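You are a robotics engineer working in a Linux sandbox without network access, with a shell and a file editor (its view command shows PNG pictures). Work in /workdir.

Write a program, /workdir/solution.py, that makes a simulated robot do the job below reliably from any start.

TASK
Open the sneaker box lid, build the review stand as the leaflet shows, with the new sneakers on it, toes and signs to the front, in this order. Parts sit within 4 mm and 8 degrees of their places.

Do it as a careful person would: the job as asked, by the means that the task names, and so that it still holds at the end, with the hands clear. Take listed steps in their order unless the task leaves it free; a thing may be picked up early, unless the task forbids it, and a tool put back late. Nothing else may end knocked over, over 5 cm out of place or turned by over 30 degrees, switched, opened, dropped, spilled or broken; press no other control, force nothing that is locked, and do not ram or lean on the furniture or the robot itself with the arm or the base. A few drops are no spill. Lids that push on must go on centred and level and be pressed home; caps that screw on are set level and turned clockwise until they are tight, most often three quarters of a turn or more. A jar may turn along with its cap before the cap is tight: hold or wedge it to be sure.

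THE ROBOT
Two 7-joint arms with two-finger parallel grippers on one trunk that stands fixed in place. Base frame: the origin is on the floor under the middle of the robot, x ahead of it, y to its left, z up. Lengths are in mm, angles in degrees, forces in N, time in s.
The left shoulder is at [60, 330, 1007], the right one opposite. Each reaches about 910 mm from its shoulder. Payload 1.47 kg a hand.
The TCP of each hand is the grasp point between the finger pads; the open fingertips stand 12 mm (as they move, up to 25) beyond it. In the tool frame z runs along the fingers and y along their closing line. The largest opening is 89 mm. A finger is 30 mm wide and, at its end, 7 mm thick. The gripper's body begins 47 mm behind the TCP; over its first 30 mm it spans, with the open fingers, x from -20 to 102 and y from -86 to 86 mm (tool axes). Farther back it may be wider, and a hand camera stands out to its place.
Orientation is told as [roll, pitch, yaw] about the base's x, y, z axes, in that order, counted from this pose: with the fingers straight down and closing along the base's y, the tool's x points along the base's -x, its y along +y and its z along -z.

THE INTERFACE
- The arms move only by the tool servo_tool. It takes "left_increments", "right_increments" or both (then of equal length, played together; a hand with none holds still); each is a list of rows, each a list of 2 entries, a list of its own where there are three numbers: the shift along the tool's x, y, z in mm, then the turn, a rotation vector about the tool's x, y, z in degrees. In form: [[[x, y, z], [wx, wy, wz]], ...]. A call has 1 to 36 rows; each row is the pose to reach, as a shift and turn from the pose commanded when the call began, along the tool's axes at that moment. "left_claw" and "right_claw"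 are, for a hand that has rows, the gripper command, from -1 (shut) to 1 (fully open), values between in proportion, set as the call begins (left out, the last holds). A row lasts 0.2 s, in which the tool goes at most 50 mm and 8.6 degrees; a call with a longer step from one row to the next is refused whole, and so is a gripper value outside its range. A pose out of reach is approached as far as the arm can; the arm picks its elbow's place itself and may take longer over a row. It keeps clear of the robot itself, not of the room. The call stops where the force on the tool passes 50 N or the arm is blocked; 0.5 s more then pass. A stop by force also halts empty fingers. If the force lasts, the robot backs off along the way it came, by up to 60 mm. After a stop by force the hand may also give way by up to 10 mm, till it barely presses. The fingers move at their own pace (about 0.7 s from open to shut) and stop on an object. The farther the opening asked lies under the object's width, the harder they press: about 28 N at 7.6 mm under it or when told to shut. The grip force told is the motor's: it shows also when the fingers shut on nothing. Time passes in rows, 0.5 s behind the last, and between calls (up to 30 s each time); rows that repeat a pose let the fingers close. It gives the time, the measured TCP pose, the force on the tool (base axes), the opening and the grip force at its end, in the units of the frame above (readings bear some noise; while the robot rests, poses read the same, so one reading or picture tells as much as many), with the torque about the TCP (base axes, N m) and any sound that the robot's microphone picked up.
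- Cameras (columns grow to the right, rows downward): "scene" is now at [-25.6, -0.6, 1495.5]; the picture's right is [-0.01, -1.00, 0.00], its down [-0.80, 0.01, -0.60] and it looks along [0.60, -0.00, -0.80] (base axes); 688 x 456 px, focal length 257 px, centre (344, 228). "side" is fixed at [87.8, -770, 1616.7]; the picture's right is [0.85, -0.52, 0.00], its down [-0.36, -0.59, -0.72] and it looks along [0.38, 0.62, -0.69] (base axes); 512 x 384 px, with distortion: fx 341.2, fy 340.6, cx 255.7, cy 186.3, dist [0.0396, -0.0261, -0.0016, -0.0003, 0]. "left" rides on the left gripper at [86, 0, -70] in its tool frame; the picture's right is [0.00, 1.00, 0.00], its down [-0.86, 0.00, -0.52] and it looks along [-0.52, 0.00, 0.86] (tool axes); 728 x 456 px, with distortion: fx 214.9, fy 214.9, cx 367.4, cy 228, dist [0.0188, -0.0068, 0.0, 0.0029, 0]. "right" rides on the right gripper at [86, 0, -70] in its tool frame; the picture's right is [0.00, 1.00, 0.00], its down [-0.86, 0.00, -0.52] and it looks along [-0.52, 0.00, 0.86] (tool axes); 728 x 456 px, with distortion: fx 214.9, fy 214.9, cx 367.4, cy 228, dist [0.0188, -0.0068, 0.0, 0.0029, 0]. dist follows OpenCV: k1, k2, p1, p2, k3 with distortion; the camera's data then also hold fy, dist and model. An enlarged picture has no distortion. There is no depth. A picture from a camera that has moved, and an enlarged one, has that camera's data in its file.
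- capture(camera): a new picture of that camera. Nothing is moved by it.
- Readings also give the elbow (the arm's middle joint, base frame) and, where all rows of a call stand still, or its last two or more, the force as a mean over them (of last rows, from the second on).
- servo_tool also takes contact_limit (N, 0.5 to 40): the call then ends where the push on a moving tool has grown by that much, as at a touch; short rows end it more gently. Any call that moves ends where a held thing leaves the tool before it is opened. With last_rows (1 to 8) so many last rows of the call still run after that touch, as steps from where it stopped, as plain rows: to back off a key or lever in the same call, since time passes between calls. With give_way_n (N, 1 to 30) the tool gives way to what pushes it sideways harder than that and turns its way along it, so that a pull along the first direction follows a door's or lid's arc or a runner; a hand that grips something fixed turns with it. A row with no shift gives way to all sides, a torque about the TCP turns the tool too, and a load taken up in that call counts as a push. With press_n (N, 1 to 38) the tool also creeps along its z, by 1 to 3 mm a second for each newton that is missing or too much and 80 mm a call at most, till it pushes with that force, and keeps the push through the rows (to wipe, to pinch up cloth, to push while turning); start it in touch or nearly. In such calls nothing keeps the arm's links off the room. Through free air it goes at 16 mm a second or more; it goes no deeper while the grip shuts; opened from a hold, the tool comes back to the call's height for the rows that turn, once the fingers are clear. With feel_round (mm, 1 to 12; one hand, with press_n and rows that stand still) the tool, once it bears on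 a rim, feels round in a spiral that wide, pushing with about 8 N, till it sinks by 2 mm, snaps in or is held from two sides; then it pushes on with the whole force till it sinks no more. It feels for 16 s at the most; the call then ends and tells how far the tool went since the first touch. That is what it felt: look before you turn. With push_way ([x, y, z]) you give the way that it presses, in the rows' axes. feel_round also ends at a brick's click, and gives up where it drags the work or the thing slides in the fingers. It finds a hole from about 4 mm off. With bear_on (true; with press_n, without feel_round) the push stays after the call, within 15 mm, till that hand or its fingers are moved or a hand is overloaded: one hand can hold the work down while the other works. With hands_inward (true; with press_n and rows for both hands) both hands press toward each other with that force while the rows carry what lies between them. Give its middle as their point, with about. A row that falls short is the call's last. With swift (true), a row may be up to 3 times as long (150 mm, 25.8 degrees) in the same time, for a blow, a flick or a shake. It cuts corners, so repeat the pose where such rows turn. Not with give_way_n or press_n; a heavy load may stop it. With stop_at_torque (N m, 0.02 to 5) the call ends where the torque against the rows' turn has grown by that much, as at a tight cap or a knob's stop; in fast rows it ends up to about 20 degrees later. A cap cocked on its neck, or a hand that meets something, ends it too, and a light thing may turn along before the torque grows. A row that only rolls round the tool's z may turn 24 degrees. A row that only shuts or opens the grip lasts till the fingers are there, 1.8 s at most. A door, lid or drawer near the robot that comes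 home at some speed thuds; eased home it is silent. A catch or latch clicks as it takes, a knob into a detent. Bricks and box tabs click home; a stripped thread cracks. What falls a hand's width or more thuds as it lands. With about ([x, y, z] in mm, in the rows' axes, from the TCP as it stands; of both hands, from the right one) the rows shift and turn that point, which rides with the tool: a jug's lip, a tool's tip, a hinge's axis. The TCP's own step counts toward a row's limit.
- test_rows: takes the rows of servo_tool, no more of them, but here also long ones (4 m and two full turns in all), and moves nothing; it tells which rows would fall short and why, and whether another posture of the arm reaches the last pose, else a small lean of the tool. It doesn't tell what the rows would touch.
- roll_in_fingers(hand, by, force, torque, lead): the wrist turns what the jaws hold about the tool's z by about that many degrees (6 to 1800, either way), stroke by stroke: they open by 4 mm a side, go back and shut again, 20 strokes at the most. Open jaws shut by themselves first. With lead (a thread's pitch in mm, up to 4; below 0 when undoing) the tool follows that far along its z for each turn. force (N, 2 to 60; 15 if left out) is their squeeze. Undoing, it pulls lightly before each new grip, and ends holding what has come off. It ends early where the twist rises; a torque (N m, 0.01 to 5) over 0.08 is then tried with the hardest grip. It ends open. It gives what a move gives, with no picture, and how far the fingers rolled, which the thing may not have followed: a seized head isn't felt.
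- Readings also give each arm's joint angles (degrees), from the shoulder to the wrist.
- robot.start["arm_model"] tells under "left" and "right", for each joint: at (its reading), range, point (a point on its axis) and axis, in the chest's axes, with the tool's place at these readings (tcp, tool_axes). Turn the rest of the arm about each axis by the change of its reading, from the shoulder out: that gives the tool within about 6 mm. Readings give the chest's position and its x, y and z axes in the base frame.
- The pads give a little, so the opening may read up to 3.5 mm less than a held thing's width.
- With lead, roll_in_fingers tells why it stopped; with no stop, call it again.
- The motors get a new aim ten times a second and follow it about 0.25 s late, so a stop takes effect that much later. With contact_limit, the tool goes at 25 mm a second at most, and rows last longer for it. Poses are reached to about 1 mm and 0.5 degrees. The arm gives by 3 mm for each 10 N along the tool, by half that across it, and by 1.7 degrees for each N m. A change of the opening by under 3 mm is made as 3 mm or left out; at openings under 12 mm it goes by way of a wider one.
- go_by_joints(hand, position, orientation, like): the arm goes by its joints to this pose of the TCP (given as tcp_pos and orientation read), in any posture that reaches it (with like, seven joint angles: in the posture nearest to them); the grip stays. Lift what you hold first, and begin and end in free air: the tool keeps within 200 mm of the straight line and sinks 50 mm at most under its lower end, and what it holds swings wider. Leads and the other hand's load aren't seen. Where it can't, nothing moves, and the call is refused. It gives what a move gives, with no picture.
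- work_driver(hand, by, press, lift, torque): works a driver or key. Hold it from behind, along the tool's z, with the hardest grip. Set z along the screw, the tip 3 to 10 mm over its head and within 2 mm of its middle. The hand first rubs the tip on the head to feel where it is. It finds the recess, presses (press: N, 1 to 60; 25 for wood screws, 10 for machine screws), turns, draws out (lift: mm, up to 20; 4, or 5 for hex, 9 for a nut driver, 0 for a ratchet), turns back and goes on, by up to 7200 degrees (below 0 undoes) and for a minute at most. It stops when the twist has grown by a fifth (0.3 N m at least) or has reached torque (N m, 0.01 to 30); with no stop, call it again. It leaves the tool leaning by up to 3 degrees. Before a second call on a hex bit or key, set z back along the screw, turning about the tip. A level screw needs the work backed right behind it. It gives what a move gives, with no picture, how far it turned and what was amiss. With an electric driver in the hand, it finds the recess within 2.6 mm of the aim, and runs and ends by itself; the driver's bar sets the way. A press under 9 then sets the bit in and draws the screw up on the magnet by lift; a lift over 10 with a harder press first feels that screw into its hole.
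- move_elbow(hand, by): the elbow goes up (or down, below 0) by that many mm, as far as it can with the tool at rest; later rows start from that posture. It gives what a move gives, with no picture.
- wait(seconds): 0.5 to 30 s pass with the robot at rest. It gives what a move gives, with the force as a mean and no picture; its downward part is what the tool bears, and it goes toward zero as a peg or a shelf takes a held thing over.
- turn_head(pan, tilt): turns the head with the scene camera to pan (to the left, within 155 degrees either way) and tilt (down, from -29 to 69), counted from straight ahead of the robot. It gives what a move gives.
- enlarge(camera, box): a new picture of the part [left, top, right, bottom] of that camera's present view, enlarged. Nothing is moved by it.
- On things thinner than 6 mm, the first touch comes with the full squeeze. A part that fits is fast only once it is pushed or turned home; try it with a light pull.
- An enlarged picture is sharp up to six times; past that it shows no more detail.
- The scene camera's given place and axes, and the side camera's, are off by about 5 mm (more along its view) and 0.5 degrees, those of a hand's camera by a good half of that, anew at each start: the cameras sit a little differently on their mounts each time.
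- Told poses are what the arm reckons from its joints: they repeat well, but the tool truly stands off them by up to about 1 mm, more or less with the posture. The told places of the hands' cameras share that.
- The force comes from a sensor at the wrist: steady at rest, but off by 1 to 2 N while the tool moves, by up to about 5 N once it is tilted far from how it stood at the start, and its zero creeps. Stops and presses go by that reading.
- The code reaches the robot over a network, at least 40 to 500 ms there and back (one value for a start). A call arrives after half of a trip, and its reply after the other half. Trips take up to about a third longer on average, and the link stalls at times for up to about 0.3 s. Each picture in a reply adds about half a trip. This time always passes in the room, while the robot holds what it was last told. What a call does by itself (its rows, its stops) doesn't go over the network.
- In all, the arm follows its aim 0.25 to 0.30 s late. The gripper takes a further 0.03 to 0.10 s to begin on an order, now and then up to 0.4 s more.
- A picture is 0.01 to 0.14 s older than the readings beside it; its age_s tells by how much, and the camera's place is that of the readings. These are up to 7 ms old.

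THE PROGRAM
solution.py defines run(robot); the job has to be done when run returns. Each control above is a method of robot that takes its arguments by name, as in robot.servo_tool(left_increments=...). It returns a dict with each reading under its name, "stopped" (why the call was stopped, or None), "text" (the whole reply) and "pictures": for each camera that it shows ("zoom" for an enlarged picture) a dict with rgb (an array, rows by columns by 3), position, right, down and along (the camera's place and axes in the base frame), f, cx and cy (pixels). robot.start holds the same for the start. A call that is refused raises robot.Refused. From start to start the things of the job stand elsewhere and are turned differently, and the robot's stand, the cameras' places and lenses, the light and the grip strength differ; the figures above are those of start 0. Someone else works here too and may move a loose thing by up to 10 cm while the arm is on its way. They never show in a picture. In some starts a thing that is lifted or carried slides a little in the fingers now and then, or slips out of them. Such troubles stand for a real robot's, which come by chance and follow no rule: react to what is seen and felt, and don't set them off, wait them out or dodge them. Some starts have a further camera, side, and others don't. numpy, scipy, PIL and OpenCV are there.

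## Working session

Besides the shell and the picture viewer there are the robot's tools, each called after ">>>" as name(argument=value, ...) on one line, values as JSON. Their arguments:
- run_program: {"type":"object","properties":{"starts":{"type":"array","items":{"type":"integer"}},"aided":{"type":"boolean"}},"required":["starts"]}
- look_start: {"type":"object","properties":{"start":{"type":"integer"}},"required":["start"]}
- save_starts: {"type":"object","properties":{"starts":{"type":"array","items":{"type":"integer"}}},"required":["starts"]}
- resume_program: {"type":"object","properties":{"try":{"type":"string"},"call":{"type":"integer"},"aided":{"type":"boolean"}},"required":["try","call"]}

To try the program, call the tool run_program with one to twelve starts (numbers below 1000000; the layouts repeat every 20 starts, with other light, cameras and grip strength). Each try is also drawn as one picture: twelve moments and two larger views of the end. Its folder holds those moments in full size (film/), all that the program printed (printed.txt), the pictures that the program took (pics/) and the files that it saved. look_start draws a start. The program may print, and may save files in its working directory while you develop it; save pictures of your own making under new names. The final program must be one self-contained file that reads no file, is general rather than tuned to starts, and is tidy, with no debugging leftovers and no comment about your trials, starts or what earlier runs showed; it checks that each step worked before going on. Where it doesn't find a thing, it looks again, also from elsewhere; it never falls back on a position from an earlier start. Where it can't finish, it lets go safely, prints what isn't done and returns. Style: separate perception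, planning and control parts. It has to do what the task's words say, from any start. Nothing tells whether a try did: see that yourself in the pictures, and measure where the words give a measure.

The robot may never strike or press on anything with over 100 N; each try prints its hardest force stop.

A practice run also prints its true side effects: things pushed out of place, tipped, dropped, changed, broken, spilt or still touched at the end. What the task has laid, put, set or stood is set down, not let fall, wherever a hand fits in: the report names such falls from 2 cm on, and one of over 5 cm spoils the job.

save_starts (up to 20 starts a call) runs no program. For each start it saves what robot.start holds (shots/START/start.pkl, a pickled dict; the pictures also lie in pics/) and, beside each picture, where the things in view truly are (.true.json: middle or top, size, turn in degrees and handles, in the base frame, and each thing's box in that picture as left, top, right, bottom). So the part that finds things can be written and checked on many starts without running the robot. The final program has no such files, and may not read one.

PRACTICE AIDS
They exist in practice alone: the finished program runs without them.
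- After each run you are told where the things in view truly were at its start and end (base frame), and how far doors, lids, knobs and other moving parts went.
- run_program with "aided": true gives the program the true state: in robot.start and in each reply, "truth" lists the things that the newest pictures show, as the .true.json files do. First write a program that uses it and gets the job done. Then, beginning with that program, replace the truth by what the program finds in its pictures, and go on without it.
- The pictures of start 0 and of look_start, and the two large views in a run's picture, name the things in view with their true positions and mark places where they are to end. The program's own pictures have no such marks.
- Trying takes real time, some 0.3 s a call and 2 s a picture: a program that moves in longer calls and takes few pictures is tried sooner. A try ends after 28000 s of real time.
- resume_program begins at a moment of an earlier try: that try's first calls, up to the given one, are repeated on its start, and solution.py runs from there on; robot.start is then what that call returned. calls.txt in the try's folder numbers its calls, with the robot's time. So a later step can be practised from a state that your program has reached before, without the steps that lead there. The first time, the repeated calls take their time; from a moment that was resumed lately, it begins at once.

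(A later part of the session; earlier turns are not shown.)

```bash
cd /workdir && cat src/d_search.py
```

```text
# ======================================================================================
# Perception: the search for things, and what is known of them
# ======================================================================================

class Evidence:
    """What a view tells at a coarse grain: edges by their direction, and likeness to a kind's colours.

    What the robot or a known thing covers, and what lies outside the picture, tells nothing.
    """

    WAYS, UNKNOWN = 12, 0.3

    def __init__(self, view, kind, place, grain, known):
        self.view, self.kind = view, kind
        self.shrink = min(1.0, 2.5 / (grain * view.scale(place)))
        self.grain = max(grain * view.scale(place) * self.shrink, 1.5)
        level = cv2.resize(view.level, None, fx=self.shrink, fy=self.shrink, interpolation=cv2.INTER_AREA)
        self.size = np.array(level.shape[1::-1])
        covered = self.covered(known)
        self.layers = np.concatenate([self.edges(level, covered), likeness(level, kind.colours)[None]])
        self.layers[:-1, covered] = np.maximum(self.layers[:-1, covered], self.UNKNOWN)
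        self.layers[-1, covered] = 0.6
        self.busy = self.layers[:-1].max(0) * ~covered

    def pixels(self, points):
        return (self.view.project(points) + 0.5) * self.shrink - 0.5

    def covered(self, known):
        mask = np.zeros(self.size[::-1], np.uint8)
        for shape, frame in [(thing.kind.shape, thing.frame) for thing in known if thing.kind not in BELOW] + self.view.own:
            for corners in filter(len, (self.view.in_front(apply(frame, solid.corners)) for solid in shape.solids)):
                cv2.fillConvexPoly(mask, cv2.convexHull(self.pixels(corners).astype(np.int32)), 1)
        for thing in known:
            if thing.kind in BELOW:
                shape = thing.kind.shape
                shown = self.view.shows(apply(thing.frame, shape.points))
                ends = [self.pixels(apply(thing.frame, (shape.points + side * shape.ways)[shown])) for side in (-4, 4)]
                cv2.polylines(mask, list(np.stack(ends, 1).round().astype(np.int32)), False, 1)
        mask = cv2.dilate(mask, np.ones((int(self.grain) + 2,) * 2, np.uint8))
        mask[[0, -1]] = mask[:, [0, -1]] = 1
        return mask > 0

    def edges(self, level, covered):
        slope_x, slope_y = (cv2.Sobel(level, cv2.CV_32F, *order, scale=0.125) for order in ((1, 0), (0, 1)))
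        plain, crossed = (slope_x ** 2 - slope_y ** 2).sum(-1), 2 * (slope_x * slope_y).sum(-1)
        strength, angle = np.hypot(plain, crossed) ** 0.5, np.arctan2(crossed, plain) / 2
        here = np.stack(np.meshgrid(*(np.arange(count) for count in self.size)), -1)
        step = np.stack([np.cos(angle), np.sin(angle)], -1)
        crest = strength >= np.maximum(self.view.read(strength, here + step), self.view.read(strength, here - step))
        strength = (crest & ~covered) * strength ** 3 / (strength ** 3 + (1.5 * Trace.FAINT) ** 3)
        disc = cv2.getStructuringElement(cv2.MORPH_ELLIPSE, (2 * round(0.8 * self.grain) + 1,) * 2)
        layers = np.array([cv2.GaussianBlur(cv2.dilate(strength * np.cos(angle - k * np.pi / self.WAYS) ** 12, disc),
                                            (0, 0), 0.4 * self.grain) for k in range(self.WAYS)])
        return np.maximum(layers - 0.7 * layers.min(0), 0)

    def lookup(self, layer, places, offsets):
        """The layers' values at the offsets from each place."""
        frame = self.view.frame
        local = (((places - frame[:3, 3]) @ frame[:3, :3]).astype(np.float32).T[:, :, None]
                 + (offsets @ frame[:3, :3]).astype(np.float32).T[:, None])
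        scale = np.float32(self.view.focal * self.shrink) / np.maximum(local[2], 1)
        column, row = (np.clip(local[k] * scale + np.float32((self.view.centre[k] + 0.5) * self.shrink),
                               0, self.size[k] - 1).astype(np.int32) for k in (0, 1))
        return self.layers.ravel()[(layer * self.size[1] + row) * self.size[0] + column]

    def promising(self, places, rest):
        """Which places show edges and the right colour nearby, or can't be seen."""
        middle = apply(rest, self.kind.shape.middle)
        span = 2 * int(0.4 * self.kind.shape.radius * self.view.scale(places.mean(0)) * self.shrink) + 3
        tint = cv2.blur(self.layers[-1], (span // 2 + 1,) * 2)
        busy = cv2.dilate(np.maximum(self.busy, self.layers[:-1].min(0) >= self.UNKNOWN), np.ones((span, span)))
        return self.view.read(((tint > 0.25) & (busy > 0.4)).astype(np.float32), self.pixels(places + middle)[:, None])[:, 0] > 0.5

    def votes(self, places, frame):
        """For the shape, posed by the frame over each place: edge support, its weight, and colour."""
        shape, there = self.kind.shape, shifted(frame, places.mean(0))
        eye = apply(inverse(there), self.view.eye)
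        points, ways = shape.lines_from(eye, 150)
        runs = self.view.project(apply(there, points + ways)) - self.view.project(apply(there, points))
        lengths = np.linalg.norm(runs, axis=1) / self.view.scale(there[:3, 3])
        layers = np.round(np.arctan2(runs[:, 0], -runs[:, 1]) * self.WAYS / np.pi).astype(np.int32) % self.WAYS
        skin = self.kind.skin[::len(self.kind.skin) // 60 + 1]
        inner = shape.middle + 0.85 * (skin[~shape.blocks(eye, skin, -shape.sunk)] - shape.middle)
        return (self.lookup(layers, places, apply(frame, points)) @ lengths, lengths.sum(),
                self.lookup(self.WAYS, places, apply(frame, inner)).mean(1))


def search(evidence, kind, places, rest, headings):
    """The likeliest poses of a thing that rests in this way on one of the places, with their scores."""
    if kind is not BOARD:
        places = places[np.mean([one.promising(places, rest) for one in evidence], axis=0) > 0.7]
    tiles = np.unique(places[:, :2] // max(120, 2 * kind.shape.radius), axis=0, return_inverse=True)[1].ravel()
    found = []
    for tile in (places[tiles == k] for k in set(tiles)):
        for frame in (pose(rotation=rz(angle)) @ rest for angle in headings):
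            support, weight, tint = (np.sum(column, axis=0) for column in zip(*(one.votes(tile, frame) for one in evidence)))
            scores = support / (weight + 1) * np.minimum(0.2 + tint / len(evidence), 1)
            for _ in range(3):
                found.append((scores.max(), shifted(frame, tile[scores.argmax()])))
                scores[np.linalg.norm(tile - tile[scores.argmax()], axis=1) < 0.5 * kind.shape.radius] = 0
    return found


def ink_seen(views, kind, frame, screens):
    """Above zero where the views show print on the kind's patch of ink, below zero where they show none."""
    points, total = apply(frame, kind.ink), 0.0
    for view in views:
        facing = unit(view.eye - points[0]) @ -frame[:3, 0]
        shown = points[view.shows(points, screens)]
        if facing > 0.2 and len(shown) > len(points) / 2:
            brightness = view.read(view.level, view.project(shown)[None])[0, :, 1]
            total += facing * (min(np.ptp(np.percentile(brightness, [12, 85])), 0.7) - 0.3)
    return total


def facing(views, kind, frame, screens, loyalty=0.0):
    """Of the poses with the same outline, the one whose print lies where the views show it."""
    if kind.ink is None:
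        return frame
    merits = [ink_seen(views, kind, frame @ like, screens) - loyalty * (k > 0) for k, like in enumerate(kind.likes)]
    return frame @ kind.likes[np.argmax(merits)]


BELOW = (TABLE, CLUTTER, MAT, RACK, BASE, OPEN_BOX)


class World:
    """The things that have been found, and where they are."""

    SURE, LEAST, FAINT = 0.6, 0.42, 0.35

    def __init__(self, things=()):
        self.things = list(things)

    def add(self, kind, frame):
        self.things.append(Thing(kind, frame))
        return self.things[-1]

    def remove(self, thing):
        self.things = self.others(thing)
        for carrier in self.things:
            carrier.riders = [rider for rider in carrier.riders if rider is not thing]

    def of(self, kind):
        return [thing for thing in self.things if thing.kind is kind]

    def others(self, *skipped):
        return [thing for thing in self.things if thing not in skipped]

    def screens(self, *skipped):
        return [(thing.kind.shape, thing.frame) for thing in self.others(*skipped)
                if thing.kind not in (TABLE, CLUTTER, MAT)]

    def floor(self, spots):
        """The spots, each lifted to the top that a thing would stand on there."""
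        places = np.c_[spots, np.full(len(spots), np.nan)]
        for thing in self.things:
            if thing.kind in FLOORS:
                slab = thing.kind.shape.solids[0]
                top = thing.frame[2, 3] + slab.corners[:, 2].max()
                over = slab.distance(apply(inverse(thing.frame), np.c_[spots, np.full(len(spots), top - 1)])) < 0
                places[over, 2] = np.fmax(places[over, 2], top)
        return places[~np.isnan(places[:, 2])]

    def bears(self, kind, frame):
        """Whether one level top lies under all of a thing in this pose."""
        corners = apply(frame, kind.shape.corners)
        under = self.floor(corners[:, :2])
        return len(under) == len(corners) and np.all(np.abs(under[:, 2] - corners[:, 2].min()) < 1)

    def candidates(self, views, kind, places, grain, rests, headings=None):
        """The best few poses of a search that differ from each other."""
        evidence = [Evidence(view, kind, places.mean(0), grain, self.things) for view in views]
        found = []
        for rest in rests:
            upright = [same for same in kind.twins + kind.likes[1:] if np.allclose(rest[2, :3] @ same[:3, :3], rest[2, :3])]
            reach = np.linalg.norm(apply(rest, kind.shape.corners)[:, :2], axis=1).max()
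            span = 360 / len(upright)
            turns = np.linspace(0, span, int(span / min(np.degrees(1.8 * grain / reach), 15)) + 1, endpoint=False)
            found += search(evidence, kind, places, rest, turns if headings is None else headings)
        chosen = []
        for _, frame in sorted(found, key=lambda pair: -pair[0])[:300]:
            if len(chosen) < 16 and not any(self.alike(kind, frame, other, 4 * grain, 25) for other in chosen):
                chosen.append(frame)
        return chosen

    @staticmethod
    def alike(kind, first, second, distance, angle):
        centre = pose(kind.shape.middle)
        return any(np.all(np.array(apart(first @ twin @ centre, second @ centre)) < (distance, angle))
                   for twin in kind.twins)

    def settle(self, views, kind, frame, skipped=(), reach=4.0, tipping=False):
        """The best pose near a guess: as it rests there or, where the pictures differ, tipped."""
        screens = self.screens(*skipped)
        best = best_fit(fit_kind(views, kind, frame, screens, FLAT, width) for width in (reach, 1.8))
        if not tipping or best.score > self.SURE + 0.05:
            return best

        def lowest(frame):
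            return apply(frame, kind.shape.corners)[:, 2].min()

        corners = apply(best.frame, kind.shape.corners)
        axes = np.linalg.svd((corners - corners.mean(0)) * [1, 1, 0], full_matrices=False)[2][:2]
        starts = [best.frame] + [turned(best.frame, turn(angle * axis), corners.mean(0)) for angle in (6, -6, 14, -14) for axis in axes]
        fits = [fit_kind(views, kind, raised(start, lowest(frame) - lowest(start)), screens, TIPPED, reach + 1.5) for start in starts]
        return plainer_fit(best, best_fit([best] + [fit for fit in fits if lowest(fit.frame) > lowest(frame) - 4]))

    def is_free(self, kind, frame):
        """Whether no known part lies where this one would."""
        core = kind.shape.middle + 0.6 * (kind.skin - kind.shape.middle)
        return clearance(apply(frame, core), [thing for thing in self.things if thing.kind.grips], 1) > 0

    def homes(self, kind):
        """The poses in which the rack can hold a part."""
        return [rack.frame @ pose((*spot, 0)) for rack in self.of(RACK) for spot in HOMES.get(kind, ())]

    def fits(self, views, kind, places, rests, headings=None, tipping=False):
        """The fits of a search that differ from each other, the best first."""
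        grain = float(np.clip(kind.shape.radius / 28, 3, 7))
        starts = self.candidates(views, kind, places, grain, rests, headings)[:16 if kind in PARTS else 4] + self.homes(kind)
        fits = sorted((self.settle(views, kind, frame, reach=grain + 1, tipping=tipping and k < 4).loosened()
                       for k, frame in enumerate(starts)), key=lambda fit: -fit.score)
        return [fit for k, fit in enumerate(fits) if not any(self.alike(kind, fit.frame, other.frame, 6, 15) for other in fits[:k])]

    def find_pair(self, views, places):
        """Adds both sneakers, if the views show two, and tells the feet apart by their lines; gives how many show."""
        pair = []
        for fit in self.fits(views, SHOES[0], places, SHOES[0].rests[:1]):
            if len(pair) < 2 and fit.score > self.LEAST and all(apart(fit.frame, other)[0] > 60 for other in pair):
                pair.append(fit.frame)
        if len(pair) == 2:
            def merit(fits):
                as_worn = apply(inverse(fits[0].frame), fits[1].frame[:3, 3])[1] < 0
                return fits[0].score + fits[1].score + 0.04 * as_worn

            orders = [[self.settle(views, kind, frame) for kind, frame in zip(SHOES, order)] for order in (pair, pair[::-1])]
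            for kind, fit in zip(SHOES, max(orders, key=merit)):
                self.add(kind, fit.frame)
        return len(pair)

    def fit_held(self, views, kind, tool, grasp):
        """A part's pose in the tool's frame, if it shows. It can slide down and swing between the pads; a sneaker also squashes."""
        down, hold = unit(-tool[2, :3] * [1, 0, 1]), inverse(grasp.tool)
        pivot = pinched(kind, grasp.tool, grasp.width).mean(0)
        plumb = tool @ pose(pivot, np.c_[np.cross(EY, down), EY, down])
        slips = ([pose(slide * down) for slide in range(0, 31, 5)] + [pose(slide * EZ) for slide in (6, 12)]
                 + [turned(np.eye(4), ry(swing), pivot) for swing in (-19, -12, -6, 6, 12, 19)])

        def fit(spread, reach, start=np.eye(4)):
            return fit_kind(views, kind, tool @ start @ hold, self.screens(), spread, reach, basis=plumb)

        if kind in SHOES:
            squashes = [np.diag([1, share, 1, 1]) for share in (0.84, 0.855, 0.87, 0.885, 0.9, 0.93, 0.96, 1)]
            fits = {fit((3, 1.5, 3, 3, 5, 3), reach, squash): squash for squash in squashes for reach in (2, 5)}
            best = best_fit(fits)
            squash = fits[best]
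            if best.score < self.SURE - 0.1:
                best = best_fit([best] + [fit((5, 1.5, 5, 3, 8, 3), 5, slip @ squash) for slip in slips])
            best.frame = best.frame @ inverse(hold) @ inverse(squash) @ hold
        else:
            fits = [fit((1.5, 0.3, 3, 0.3, 5, 0.3), reach, slip) for slip in slips for reach in (2, 4)]
            for one in fits:
                slide = plumb[2, 3] - apply(one.frame @ grasp.tool, pivot)[2]
                one.score -= 0.001 * slide if slide > -3 else 0.1
            best = plainer_fit(fit((0.2, 0.1, 0.1, 0.1, 0.3, 0.1), 1.5), best_fit(fits))
        return inverse(tool) @ best.frame if best.score > self.FAINT else None

    def track(self, views, thing, span=0, least=LEAST):
        """Measures a thing anew on its level, and looks for it within the span if it isn't plainly there; tells whether it was seen."""
        kind = thing.kind
        best = self.settle(views, kind, thing.frame, [thing])
        if span and best.loosened().score < self.SURE:
            places = thing.frame[:3, 3] + grid(*[np.arange(-span, span + 1, kind.shape.radius / 35)] * 2, [0])
            rivals = World(self.others(thing, *thing.riders)).fits(views, kind, places, [np.eye(4)], heading(thing.frame) + np.arange(-40, 41, 4))
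            best = plainer_fit(best.loosened(), best_fit([best] + rivals))
        if best.score > least:
            thing.move(best.frame)
        return best.score > least

    def confirm(self, views, thing):
        """Measures a large thing that should hardly have moved, and of which little may show; tells whether it was seen."""
        best = fit_kind(views, thing.kind, thing.frame, self.screens(thing), NUDGED, 3)
        if best.count >= 100:
            best = plainer_fit(best, self.settle(views, thing.kind, thing.frame, [thing]))
        seen = best.count >= 40 and best.score > self.LEAST + 0.05
        if seen:
            thing.move(best.frame)
        return seen

    def track_seated(self, views, thing, seat, play):
        """Measures a part that should sit in a seat, within this play; tells whether it was seen."""
        kind, screens = thing.kind, self.screens(thing)
        seated = best_fit(fit_kind(views, kind, seat, screens, play, reach, basis=seat) for reach in (2, 4))
        free = best_fit(fit_kind(views, kind, thing.frame, screens, (5, 5, 5, 4, 4, 4), reach) for reach in (2, 6))
        best = plainer_fit(seated, free)
        if best.score > self.FAINT:
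            thing.frame = facing(views, kind, best.frame, screens, 0.15)
        return best.score > self.FAINT

    def tie(self, view, thing):
        """Corrects the camera of this one view by a thing whose pose is known; tells whether it shows there."""
        mounts, view.mounts = view.mounts, dict(view.mounts)
        fit = fit_kind([view], thing.kind, thing.frame, self.screens(thing), FIXED, 3, [view.camera])
        if fit.count < 25 or fit.score < self.LEAST:
            view.mounts = mounts
        return view.mounts is not mounts
```

```bash
cd /workdir && cat src/f_planning.py
```

```text
# ======================================================================================
# Planning: reach, clearance, grasps and routes
# ======================================================================================

SIDES = ("right", "left")
DOWN = np.diag([1.0, -1.0, -1.0])


def hand_axes(yaw, tilt=0.0):
    """The camera's side points toward yaw, and the fingers lean that way by tilt."""
    return rz(yaw) @ ry(-tilt) @ DOWN


class Arm:
    """The kinematics of one arm, for many poses at once."""

    RADIUS, WRIST = 54, 247

    def __init__(self, model, chest):
        self.zero, self.limits = np.array(model["at"]), np.array(model["range"])
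        self.points = apply(chest, model["point"])
        self.axes = unit(np.array(model["axis"]) @ chest[:3, :3].T)
        self.tool = chest @ pose(model["tcp"], np.transpose(model["tool_axes"]))
        self.shoulder = self.points[0]

    def chain(self, joints):
        """The joints' points and axes and the tool's pose."""
        angles = np.radians(joints - self.zero)[:, :, None, None]
        frames = np.tile(np.eye(4), (len(joints), 1, 1))
        points, axes = [], []
        for k, (point, axis) in enumerate(zip(self.points, self.axes)):
            points.append(frames[:, :3, :3] @ point + frames[:, :3, 3])
            axes.append(frames[:, :3, :3] @ axis)
            cross = np.cross(np.eye(3), axis)
            rotation = np.eye(3) + np.sin(angles[:, k]) * cross + (1 - np.cos(angles[:, k])) * (cross @ cross)
            frames[:, :3, 3] += (frames[:, :3, :3] @ (point - rotation @ point)[..., None])[..., 0]
            frames[:, :3, :3] = frames[:, :3, :3] @ rotation
        return np.stack(points, 1), np.stack(axes, 1), frames @ self.tool

    def shape(self, joints):
        """Blocks around the limbs."""
        points, cube = self.chain(joints[None])[0][0, [0, 2, 3, 5, 6]], grid(*[(-self.RADIUS, self.RADIUS)] * 3)
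        return Shape([Solid(np.vstack([start + cube, end + cube])) for start, end in zip(points, points[1:])], lines=[])

    def bearing(self, position):
        offset = position - self.shoulder
        return np.degrees(np.arctan2(offset[..., 1], offset[..., 0]))

    def solve(self, tools):
        """Joint angles with the elbow up, and the strain of each posture (infinite where out of reach)."""
        tools = np.asarray(tools)
        joints = np.tile([0.0, 15, 0, 90, 0, 60, 0], (len(tools), 1))
        joints[:, 0] = self.bearing(tools[:, :3, 3] - self.WRIST * tools[:, :3, 2]) * self.axes[0, 2]
        _, axes, reached = self.chain(joints)
        rest = reached[:, :3, :3].transpose(0, 2, 1) @ tools[:, :3, :3]
        roll = np.arctan2(rest[:, 1, 0] - rest[:, 0, 1], rest[:, 0, 0] + rest[:, 1, 1])
        joints[:, 6] = np.degrees(roll) * np.sum(axes[:, 6] * reached[:, :3, 2], axis=1)
        for _ in range(24):
            points, axes, reached = self.chain(joints)
            twist = Rotation.from_matrix(tools[:, :3, :3] @ reached[:, :3, :3].transpose(0, 2, 1)).as_rotvec()
            error = np.c_[(tools[:, :3, 3] - reached[:, :3, 3]) / 300, twist]
            slopes = np.concatenate([np.cross(axes, reached[:, None, :3, 3] - points) / 300, axes], 2)
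            wish = -np.radians(joints) * [0, 0, 0.5, 0, 0.08, 0, 0]
            error_left = error - (wish[:, None] @ slopes)[:, 0]
            matrix = slopes.transpose(0, 2, 1) @ slopes + 0.001 * np.eye(6)
            step = wish + (slopes @ np.linalg.solve(matrix, error_left[..., None]))[..., 0]
            joints += np.degrees(step / np.maximum(np.abs(step).max(1, keepdims=True) / 0.35, 1))
            joints[:, 3] = np.maximum(joints[:, 3], 30)
        joints[:, 6] = wrap(joints[:, 6])
        room = np.minimum(joints - self.limits[:, 0], self.limits[:, 1] - joints).min(1)
        strain = (np.maximum(65 - joints[:, 3], 0) * 0.8 + np.maximum(45 - room, 0) * 0.6
                  + np.maximum(25 - joints[:, 5], 0) * 0.4 + np.maximum(np.abs(joints[:, 4]) - 60, 0) * 0.8)
        fine = (np.abs(error).max(1) < 0.006) & (room > 14) & (joints[:, 3] > 38) & (np.abs(joints[:, 4]) < 105)
        return joints, np.where(fine, strain, np.inf)

    def strain_among(self, tools, things):
        """As solve, but a posture whose forearm comes near a thing counts as out of reach."""
        joints, strain = self.solve(tools)
        points = self.chain(joints)[0]
        forearm = np.stack([points[:, 5] + share * (points[:, 3] - points[:, 5]) for share in (0, 0.2, 0.4)], 1)
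        room = distances(forearm.reshape(-1, 3), things, self.RADIUS + 20).reshape(-1, 3).min(1) - self.RADIUS
        return joints, np.where(room > 6, strain + 20 - room, np.inf)

    def can_run(self, path, things):
        """Whether the joints get through the poses without a jump; the poses at both ends are taken on trust."""
        joints, strain = self.strain_among(path, things)
        return np.all(strain[1:-1] < np.inf) and np.abs(np.diff(joints[strain < np.inf], axis=0)).max(initial=0) < 45


class Grasp:
    """The tool's pose in a part's frame, with the part's width and the opening to come and go with."""

    def __init__(self, tool, width, dislike=0.0, play=18, hollow=False):
        self.tool, self.width, self.dislike, self.hollow = tool, width, dislike, hollow
        self.opening = min(round(width) + play, 88)

    def backed_off(self, tool, distance):
        """The tool's pose after it has gone this far up, or out of the hollow, square to the line along which it shuts."""
        up = tool[:3, :3] @ self.tool[2, :3] if self.hollow else EZ
        return shifted(tool, distance * unit(up - (up @ tool[:3, 1]) * tool[:3, 1]))

    def hover(self, thing, tool):
        """The tool's pose above the part, with the fingertips higher than it."""
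        return self.backed_off(tool, max(60, thing.corners[:, 2].max() - tool[2, 3] + 50))

    def points(self, tools):
        """Points on the open hand in these poses, and on the shut hand in the first."""
        return np.vstack([swept(hand_points(self.opening), tools), apply(tools[0], hand_points(round(self.width)))])

    def path(self):
        """The tool's poses, in the part's frame, on its straight way to the part in the other hand."""
        return [self.backed_off(self.tool, back) if self.hollow else self.tool @ pose(-back * EZ) for back in (0, 25, 50, 80)]


@functools.cache
def grasps_of(kind):
    """All grasps of a kind of part, with shallower ones for when it lies on its side."""
    grasps, lying = [], [rest @ twin for rest in kind.rests[1:] for twin in kind.twins]
    lying = [rest for k, rest in enumerate(lying) if not any(np.allclose(rest[2], other[2]) for other in lying[:k])]
    for grip in kind.grips:
        hollow, first = grip.way_in is not None, -EZ if grip.axis[2] < 0.9 else EX
        for angle, side, depth in itertools.product([grip.way_in] if hollow else range(0, 360, 15), (1, -1), grip.depths):
            approach = turn(angle * grip.axis) @ unit(first - (first @ grip.axis) * grip.axis)
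            axes = np.c_[np.cross(side * grip.axis, approach), side * grip.axis, approach]
            tool = pose(grip.point - (fingertip(grip.width) - depth) * approach, axes)
            grasp = Grasp(tool, grip.width, grip.dislike + 0.6 * (max(grip.depths) - depth), hollow=hollow)
            points = apply(tool, hand_points(grasp.opening))
            if hollow or kind.shape.distance(points).min() > 3:
                grasps.append(grasp)
                for rest in lying if depth == min(grip.depths) and not hollow else ():
                    lift = 3.5 - apply(rest, points)[:, 2].min()
                    shallow = shifted(tool, lift * rest[2, :3])
                    area = 4 * len(pinched(kind, shallow, grip.width)) if lift > 0 and approach @ rest[2, :3] < -0.6 else 0
                    if area > 40:
                        grasps.append(Grasp(shallow, grip.width, grip.dislike + 1500 / area, play=10))
    return grasps


@functools.cache
def room_between(first, second):
    """How far two hands that hold one part stay apart, coming and going."""
    return min(hand_shape(round(gap)).distance(apply(inverse(one.tool), other.points(other.path))).min()
               for one, other in ((first, second), (second, first)) for gap in (one.width, one.opening))


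# A hand takes a thing with a grasp to a place; there the other hand may take it over for its own move.
Move = collections.namedtuple("Move", "cost thing side grasp place onward", defaults=[None, None])


def cheapest(moves):
    return min(filter(None, moves), key=lambda move: move.cost, default=None)


class Planner:
    """Chooses grasps, places, viewpoints and routes among the things that the world holds."""

    STEEPEST, MARGINS, EASY = 76, (2.5, 0.5, -2.0), 90

    def __init__(self, arms, world):
        self.arms, self.world, self.dice = arms, world, np.random.default_rng(0)
        self.banned, self.margin, self.working = [], self.MARGINS[0], None

    def reach_costs(self, side, tools, things):
        """The cost of working at each pose and a little above it."""
        tools, arm = np.array(tools).reshape(-1, 4, 4), self.arms[side]
        tilts = np.degrees(np.arccos(np.clip(-tools[:, 2, 2], -1, 1)))
        wrists = tools[:, :3, 3] - arm.WRIST * tools[:, :3, 2]
        chosen = np.flatnonzero((tilts < self.STEEPEST) & (np.linalg.norm(wrists - arm.shoulder, axis=1) < 725))
        costs = np.full(len(tools), np.inf)
        if len(chosen):
            above = tools[chosen] + pose(55 * EZ) - np.eye(4)
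            strain = arm.strain_among(np.vstack([tools[chosen], above]), things)[1]
            costs[chosen] = strain.reshape(2, -1).max(0) + 0.25 * tilts[chosen]
        return costs

    def crowding(self, grasp, thing, things):
        """The cost of the hand's nearness to things as it comes down on a part, shuts and opens."""
        points = grasp.points([grasp.backed_off(thing.frame @ grasp.tool, z) for z in (0, 20, 45)])
        room = clearance(points, things, 10)
        if room < self.margin or not grasp.hollow and clearance(points[:-len(points) // 4], [thing], 1) < 0:
            return np.inf
        return 0.4 * (10 - room) ** 2

    def is_banned(self, side, tool):
        """Whether a pick much like this one has gone wrong."""
        return any(side == other and np.all(np.array(apart(tool, failed)) < (20, 12)) for other, failed in self.banned)

    def picks(self, thing, things):
        """The ways to take a part as it stands, as moves without a place."""
        crowding, moves = functools.cache(lambda grasp: self.crowding(grasp, thing, things)), []
        for side in SIDES:
            grasps = [grasp for grasp in grasps_of(thing.kind) if not self.is_banned(side, thing.frame @ grasp.tool)]
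            costs = self.reach_costs(side, [thing.frame @ grasp.tool for grasp in grasps], things) + 6 * (side != self.working)
            moves += [Move(cost + grasp.dislike + crowding(grasp), thing, side, grasp)
                      for cost, grasp in zip(costs, grasps) if cost < np.inf and crowding(grasp) < np.inf]
        return moves

    def transfer(self, picks, places, things):
        """The best move that begins with one of the picks and ends at one of the places."""
        options = []
        for side in SIDES:
            moves = [pick._replace(place=place @ twin) for pick in picks if pick.side == side
                     for place in places for twin in pick.thing.kind.twins]
            costs = self.reach_costs(side, [move.place @ move.grasp.tool for move in moves], things)
            options += [move._replace(cost=move.cost + cost) for move, cost in zip(moves, costs) if cost < np.inf]
        best, least = None, np.inf
        for move in sorted(options, key=lambda option: option.cost):
            if move.cost < least:
                cost = move.cost + self.crowding(move.grasp, Thing(move.thing.kind, move.place), things)
                if cost < least:
                    best, least = move._replace(cost=cost), cost
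        return best

    def stages(self, kind, things):
        """Free places where a part can wait: for each roomy spot and each way of resting, its poses there."""
        mat, base = (self.world.of(floor)[0].frame for floor in (MAT, BASE))
        standing = [thing for thing in things if thing.kind not in (TABLE, MAT, BASE)]
        parts = [thing for thing in standing if thing.kind is not RACK]
        yield [home for home in self.world.homes(kind) if clearance(apply(home, kind.skin), parts) > 8]
        spots = np.vstack([apply(mat, grid(range(-130, 131, 20), range(-590, 200, 20), [0])), apply(base, [(32, 0, 0)])])
        spots = self.world.floor(spots[:, :2])
        to_rims = np.linalg.norm(spots[:, None, :2] - apply(base, BASE.shape.points)[:, :2], axis=2).min(1)
        merits = (np.minimum(distances(spots + 15 * EZ, standing, 90), to_rims + 15)
                  - 0.08 * np.abs(np.linalg.norm(spots - self.arms["right"].shoulder, axis=1) - 560))
        for _ in range(5):
            spot = spots[merits.argmax()]
            merits[np.linalg.norm(spots - spot, axis=1) < 70] = -np.inf
            for rest in kind.steady:
                frames = [pose(spot, rz(angle)) @ rest for angle in range(0, 360, 30)]
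                yield [frame for frame in frames
                       if self.world.bears(kind, frame) and clearance(apply(frame, kind.skin), standing) > 10]

    def set_aside(self, picks, things):
        """A move to any place where the part can wait."""
        stages = self.stages(picks[0].thing.kind, things) if picks else []
        return next(filter(None, (self.transfer(picks, frames, things) for frames in stages)), None)

    def regrasp(self, picks, place, things):
        """A move to a stage from which another grasp gets the part to the place."""
        for frames in self.stages(picks[0].thing.kind, things) if picks else []:
            firsts = sorted(filter(None, (self.transfer(picks, [frame], things) for frame in frames)), key=lambda move: move.cost)
            seconds = (self.transfer(self.picks(Thing(move.thing.kind, move.place), things), [place], things) for move in firsts)
            pairs = (first._replace(cost=first.cost + second.cost) for first, second in zip(firsts, seconds) if second)
            best = cheapest(itertools.islice(pairs, 4))
            if best:
                return best
        return None

    def meeting(self, first, second, things):
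        """The move that holds the part out, low over the table, where the other hand takes it for the second move."""
        grasps = {move.side: move.grasp for move in (first, second)}
        across = Rotation.align_vectors([EY], [grasps["right"].tool[:3, 2] - grasps["left"].tool[:3, 2]])[0].as_matrix()
        board = self.world.of(MAT)[0].frame[:3, 3]
        options = grid(board[0] + np.array([-90, -40]), (-80, 0, 80), (900, 950, 1000, 1050), (-20, 0, 20), range(0, 360, 30))
        frames = np.array([pose(option[:3], rz(option[3]) @ ry(option[4]) @ across) @ pose(-first.grasp.tool[:3, 3]) for option in options])
        costs = 0.15 * (options[:, 2] - 900)
        for side, grasp in grasps.items():
            tools = frames @ grasp.tool
            costs[tools[:, 2, 2] > 0.1] = np.inf
            for tool in (grasp.tool, grasp.path[-1]):
                chosen = np.flatnonzero(costs < np.inf)
                costs[chosen] += 0.5 * self.arms[side].strain_among(frames[chosen] @ tool, things)[1] if len(chosen) else 0
        points = np.vstack([grasp.points(grasp.path[::3]) for grasp in grasps.values()] + [first.thing.kind.skin])
        return next((first._replace(cost=first.cost + second.cost + costs[k], place=frames[k], onward=second) for k in np.argsort(costs)
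                     if costs[k] < np.inf and clearance(apply(frames[k], points), things, 31) > 30), None)

    def handover(self, picks, place, things):
        """A move that brings the part to the other hand, which gets it to the place."""
        kind = picks[0].thing.kind if picks else None
        seconds = [move._replace(thing=picks[0].thing, place=place @ twin) for twin in (kind.twins if picks else [])
                   for move in self.picks(Thing(kind, place @ twin), things) if move.grasp.dislike < 10]
        pairs = sorted(((first, second) for first in picks for second in seconds if first.side != second.side
                        and first.grasp.tool[:3, 2] @ second.grasp.tool[:3, 2] < 0.5), key=lambda pair: pair[0].cost + pair[1].cost)
        roomy = (pair for pair in pairs[:600] if room_between(pair[0].grasp, pair[1].grasp) > 5)
        return cheapest(self.meeting(*pair, things) for pair in itertools.islice(roomy, 10))

    def unblock(self, thing, loose):
        """A move that takes a neighbour out of the hand's way to the part."""
        neighbours = [other for other in loose if other is not thing]
        options = []
        for pick in self.picks(thing, self.world.others(*loose)):
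            blockers = [other for other in neighbours if self.crowding(pick.grasp, thing, [other]) == np.inf]
            options.append((pick.cost + 30 * len(blockers), pick, blockers))
        for _, pick, blockers in sorted((option for option in options if option[2]), key=lambda option: option[0])[:6]:
            room = Thing(Kind("room for the hand", hand_shape(pick.grasp.opening)), thing.frame @ pick.grasp.tool)
            moves = [self.set_aside(self.picks(other, self.world.others(other)), self.world.others(other) + [room])
                     for other in blockers]
            if any(moves):
                return cheapest(moves)
        return None

    def next_move(self, choices, place, loose):
        """The first move toward getting one of the parts to the place, and whether it gets it there."""
        kind = choices[0].kind
        in_the_way = [thing for thing in loose if clearance(apply(place, kind.skin), [thing]) < 2]
        for self.margin in self.MARGINS:
            starts = [(self.picks(thing, self.world.others(thing)), self.world.others(thing)) for thing in in_the_way[:1] or choices]
            if in_the_way and in_the_way[0].kind is not kind:
                move, final = self.set_aside(*starts[0]), []
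            else:
                final = [self.transfer(picks, [place], things) for picks, things in starts]
                if not any(move and move.cost < self.EASY for move in final):
                    final += [self.handover(picks, place, things) for picks, things in starts]
                move = cheapest(final) or cheapest(self.regrasp(picks, place, things) for picks, things in starts)
            move = move or cheapest(self.unblock(thing, loose) for thing in in_the_way[:1] or choices)
            if move:
                return move, any(move is one for one in final)
        return None, False

    def lid_stroke(self, box):
        """The side, and the poses in which one finger hooks under the lid's rim and leads it over the hinge."""
        def tool(angle, out, up, along_hinge, slant):
            axes = rx(55 - 0.8 * max(0, angle - 40)) @ DOWN @ ry(slant)
            tip = HINGE + along_hinge * EX + rx(-angle) @ [0, -out, up]
            return box.frame @ pose(tip - axes @ [-14 * np.sign(slant), LID_GAP / 2, fingertip(LID_GAP)], axes)

        stations = [(0, 250, -46), (0, 213.5, -46), (0, 215, 9)] + [(angle, 208, -46) for angle in range(15, 161, 5)]
        options = []
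        for side, along_hinge, slant in itertools.product(SIDES, (-40, -70, -100), (0, 12, 24)):
            path = [tool(*station, along_hinge, slant) for station in stations]
            strain = self.arms[side].strain_among(path + [raised(path[0], 80)], self.world.others(box))[1].max()
            room = clearance(swept(hand_points(LID_GAP), path[:3]), self.world.others(box), 10)
            options.append((strain + 0.6 * slant - 0.1 * along_hinge + 5 * (10 - room), side, path))
        return min(options, key=lambda option: option[0])[1:]

    def base_way(self, base):
        """Poses through which the base comes to face the front within easy reach; none if it stands so."""
        board, things = self.world.of(MAT)[0].frame, [thing for thing in self.world.others(base, *base.riders) if thing.kind not in (TABLE, MAT)]
        farthest, askew = max(565, board[0, 3] - 45), wrap(heading(base.frame) - heading(board))
        if abs(askew) < 10 and base.frame[0, 3] < farthest + 12:
            return []
        outline, options = along(rounded(130, 120, 12, 12), 15)[0], []
        turns = [angle for angle in (-askew, 360 * np.sign(askew) - askew) if abs(angle) < 200]
        for spot, angle in itertools.product(grid(board[0, 3] + np.arange(-50, 41, 10), base.frame[1, 3] + np.arange(-70, 71, 10)), turns):
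            there = pose((*spot, base.frame[2, 3]), base.frame[:3, :3])
            spins = [turned(there, rz(part), there[:3, 3]) for part in np.linspace(0, angle, int(abs(angle) / 10) + 2)]
            corners = [base.frame] + spins + [shifted(spins[-1], min(farthest - spot[0], 0) * EX)]
            room = clearance(swept(outline, corners), things, 16)
            length = np.linalg.norm(spot - base.frame[:2, 3]) + max(spot[0] - farthest, 0)
            options.append((0.1 * length + 0.02 * abs(angle) + 0.2 * (16 - room) ** 2, corners))
        return evenly(min(options, key=lambda option: option[0])[1], 4, 2)

    def base_stroke(self, base, handle, way):
        """The pick of the handle, a part in the base, that leads the base farthest, and how many poses it gets through."""
        things, seat, options = self.world.others(handle, base), inverse(base.frame) @ handle.frame, []
        stations, self.margin = list(range(0, len(way) - 1, 5)) + [len(way) - 1], self.MARGINS[1]
        for pick in self.picks(handle, self.world.others(handle)):
            if pick.grasp.width < 10 and pick.grasp.dislike < 5:
                tools = [way[k] @ seat @ pick.grasp.tool for k in stations]
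                joints, strain = self.arms[pick.side].strain_among(tools, things)
                fine = ((strain < 30) & (np.abs(np.diff(joints[:, 6], prepend=joints[0, 6])) < 60)
                        & [clearance(apply(tool, hand_points(pick.grasp.opening)), things) > 2 for tool in tools])
                count = np.cumprod(fine).sum()
                if count > 1:
                    options.append((0.3 * (pick.cost + strain[:count].max()) - stations[count - 1], pick, stations[count - 1] + 1))
        return min(options, key=lambda option: option[0], default=(0, None, 0))[1:]

    def viewpoint(self, side, target, distance, twist, tilt, points):
        """A free pose, near the wished twist and tilt, from which the hand's camera looks at the target."""
        arm, options = self.arms[side], grid((distance, distance + 50, distance + 100), range(-90, 91, 15), range(0, 56, 5))
        axes = [hand_axes(arm.bearing(target), option[2]) @ rz(option[1]) for option in options]
        tools = [pose(target - one @ (CAMERA + option[0] * SIGHT), one) for option, one in zip(options, axes)]
        costs = arm.strain_among(tools, self.world.things)[1] + np.abs(options - (distance, twist, tilt)) @ (0.15, 0.3, 0.5)
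        return next((tools[k] for k in np.argsort(costs) if costs[k] < np.inf
                     and clearance(apply(tools[k], points), self.world.things, 31) > 30), None)

    def leg(self, side, start, goal, step):
        """Poses on a straight line; the hand rolls the way that its last joint can follow."""
        ends, arm = [], self.arms[side]
        for frame in (start, goal):
            axes = frame[:3, :3] @ DOWN
            yaw = np.degrees(np.arctan2(axes[1, 0] - axes[0, 1], axes[0, 0] + axes[1, 1]))
            bearing = arm.bearing(frame[:3, 3] - arm.WRIST * frame[:3, 2])
            ends.append(np.r_[frame[:3, 3], bearing + wrap(yaw - bearing), turn_vector(rz(-yaw) @ axes)])
        change = ends[1] - ends[0]
        if apart(start, goal)[1] < 20:
            change[3] = wrap(change[3])
        count = int(max(np.linalg.norm(change[:3]) / step, np.linalg.norm(change[3:]) / 7.5)) + 1
        values = ends[0] + np.outer(np.arange(1, count + 1) / count, change)
        return [pose(value[:3], rz(value[3]) @ turn(value[4:]) @ DOWN) for value in values]

    def route(self, side, start, goal, points):
        """Poses from start to goal that keep the points, given in the tool's frame, clear of all things.

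        The hand goes up, across and down where that is free, and else by a detour.
        """
        things, arm = self.world.things, self.arms[side]
        tight = min(clearance(apply(frame, points), things, 18) for frame in (start, goal)) - 2
        needed = tight if np.all(np.array(apart(start, goal)) < 12) else 16
        inward = unit((arm.shoulder - (start[:3, 3] + goal[:3, 3]) / 2) * [1, 1, 0])
        rises = range(-30 * int(abs(start[2, 3] - goal[2, 3]) / 30), 241, 30)
        for rise, pull in sorted(itertools.product(rises, (0, 90)), key=lambda pair: abs(pair[0]) + 1.5 * pair[1]):
            level = max(start[2, 3], goal[2, 3]) + rise
            first, last = (raised(frame, max(level - frame[2, 3], 0)) for frame in (start, goal))
            across = self.leg(side, first, last, 40)
            bulge = pull * np.sin(np.pi * np.arange(1, len(across) + 1) / len(across))
            across = [shifted(frame, amount * inward) for frame, amount in zip(across, bulge)]
            path = evenly([start, first] + across + [goal], 40)
            if (arm.can_run(path, things) and clearance(swept(points, path), things, 18) > tight
                    and clearance(swept(points, evenly([first] + across, 20)), things, 18) > needed):
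                return path
        return self.detour(side, start, goal, points)

    def way_points(self, side, start, goal):
        """Poses within reach: both ends, the columns above them, and random ones about the line between them."""
        arm, line = self.arms[side], [start] * 8 + self.leg(side, start, goal, 20) + [goal] * 8
        frames = [raised(end, height) for end in (start, goal) for height in range(20, 221, 20)]
        for k in self.dice.integers(len(line), size=700):
            frame = shifted(line[k], self.dice.choice((40, 110)) * (self.dice.normal(size=3) + EZ))
            outward = rz(arm.bearing(frame[:3, 3])) @ -EY * self.dice.choice((0, 0, 12, 25))
            frames.append(turned(frame, turn(outward), frame[:3, 3]))
        strain = arm.strain_among(frames, self.world.things)[1]
        return [start, goal] + [frame for frame, value in zip(frames, strain) if value < 45]

    def detour(self, side, start, goal, points):
        """The shortest free way through a net of way points; its legs are tested only as they come into question."""
        things, arm = self.world.things, self.arms[side]
        frames = np.array(self.way_points(side, start, goal))
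        rooms = np.array([clearance(apply(frame, points), things, 20) for frame in frames])
        over_end = np.any([np.all(frames[:, :2, 3] == end[:2, 3], axis=1) for end in (start, goal)], axis=0)
        frames, rooms = frames[over_end | (rooms > 14)], rooms[over_end | (rooms > 14)]
        marks = (frames[:, :3, 3:] + 150 * frames[:, :3, :3]).reshape(-1, 9)
        lengths = np.linalg.norm(marks[:, None] - marks, axis=2) / 3 ** 0.5
        costs = np.where(lengths < 170, lengths * (1 + 0.06 * (20 - np.minimum(rooms[:, None], rooms))) + 20, np.inf)

        @functools.cache
        def free_leg(first, second):
            leg = self.leg(side, frames[first], frames[second], 16)
            needed = min(rooms[first], rooms[second], 14) - 2
            if arm.can_run([frames[first]] + leg, things) and clearance(swept(points, leg), things, 14) > needed:
                return leg + leg[-1:]
            costs[first, second] = costs[second, first] = np.inf
            return None

        for _ in range(300):
            onward, chain = dijkstra(costs, indices=1, return_predecessors=True)[1], [0]
            while chain[-1] > 1 or len(chain) == 1:
                chain.append(onward[chain[-1]])
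            if chain[-1] != 1:
                break
            legs = [free_leg(*pair) for pair in zip(chain, chain[1:])]
            if all(legs):
                return sum(legs, [])
        return None
```

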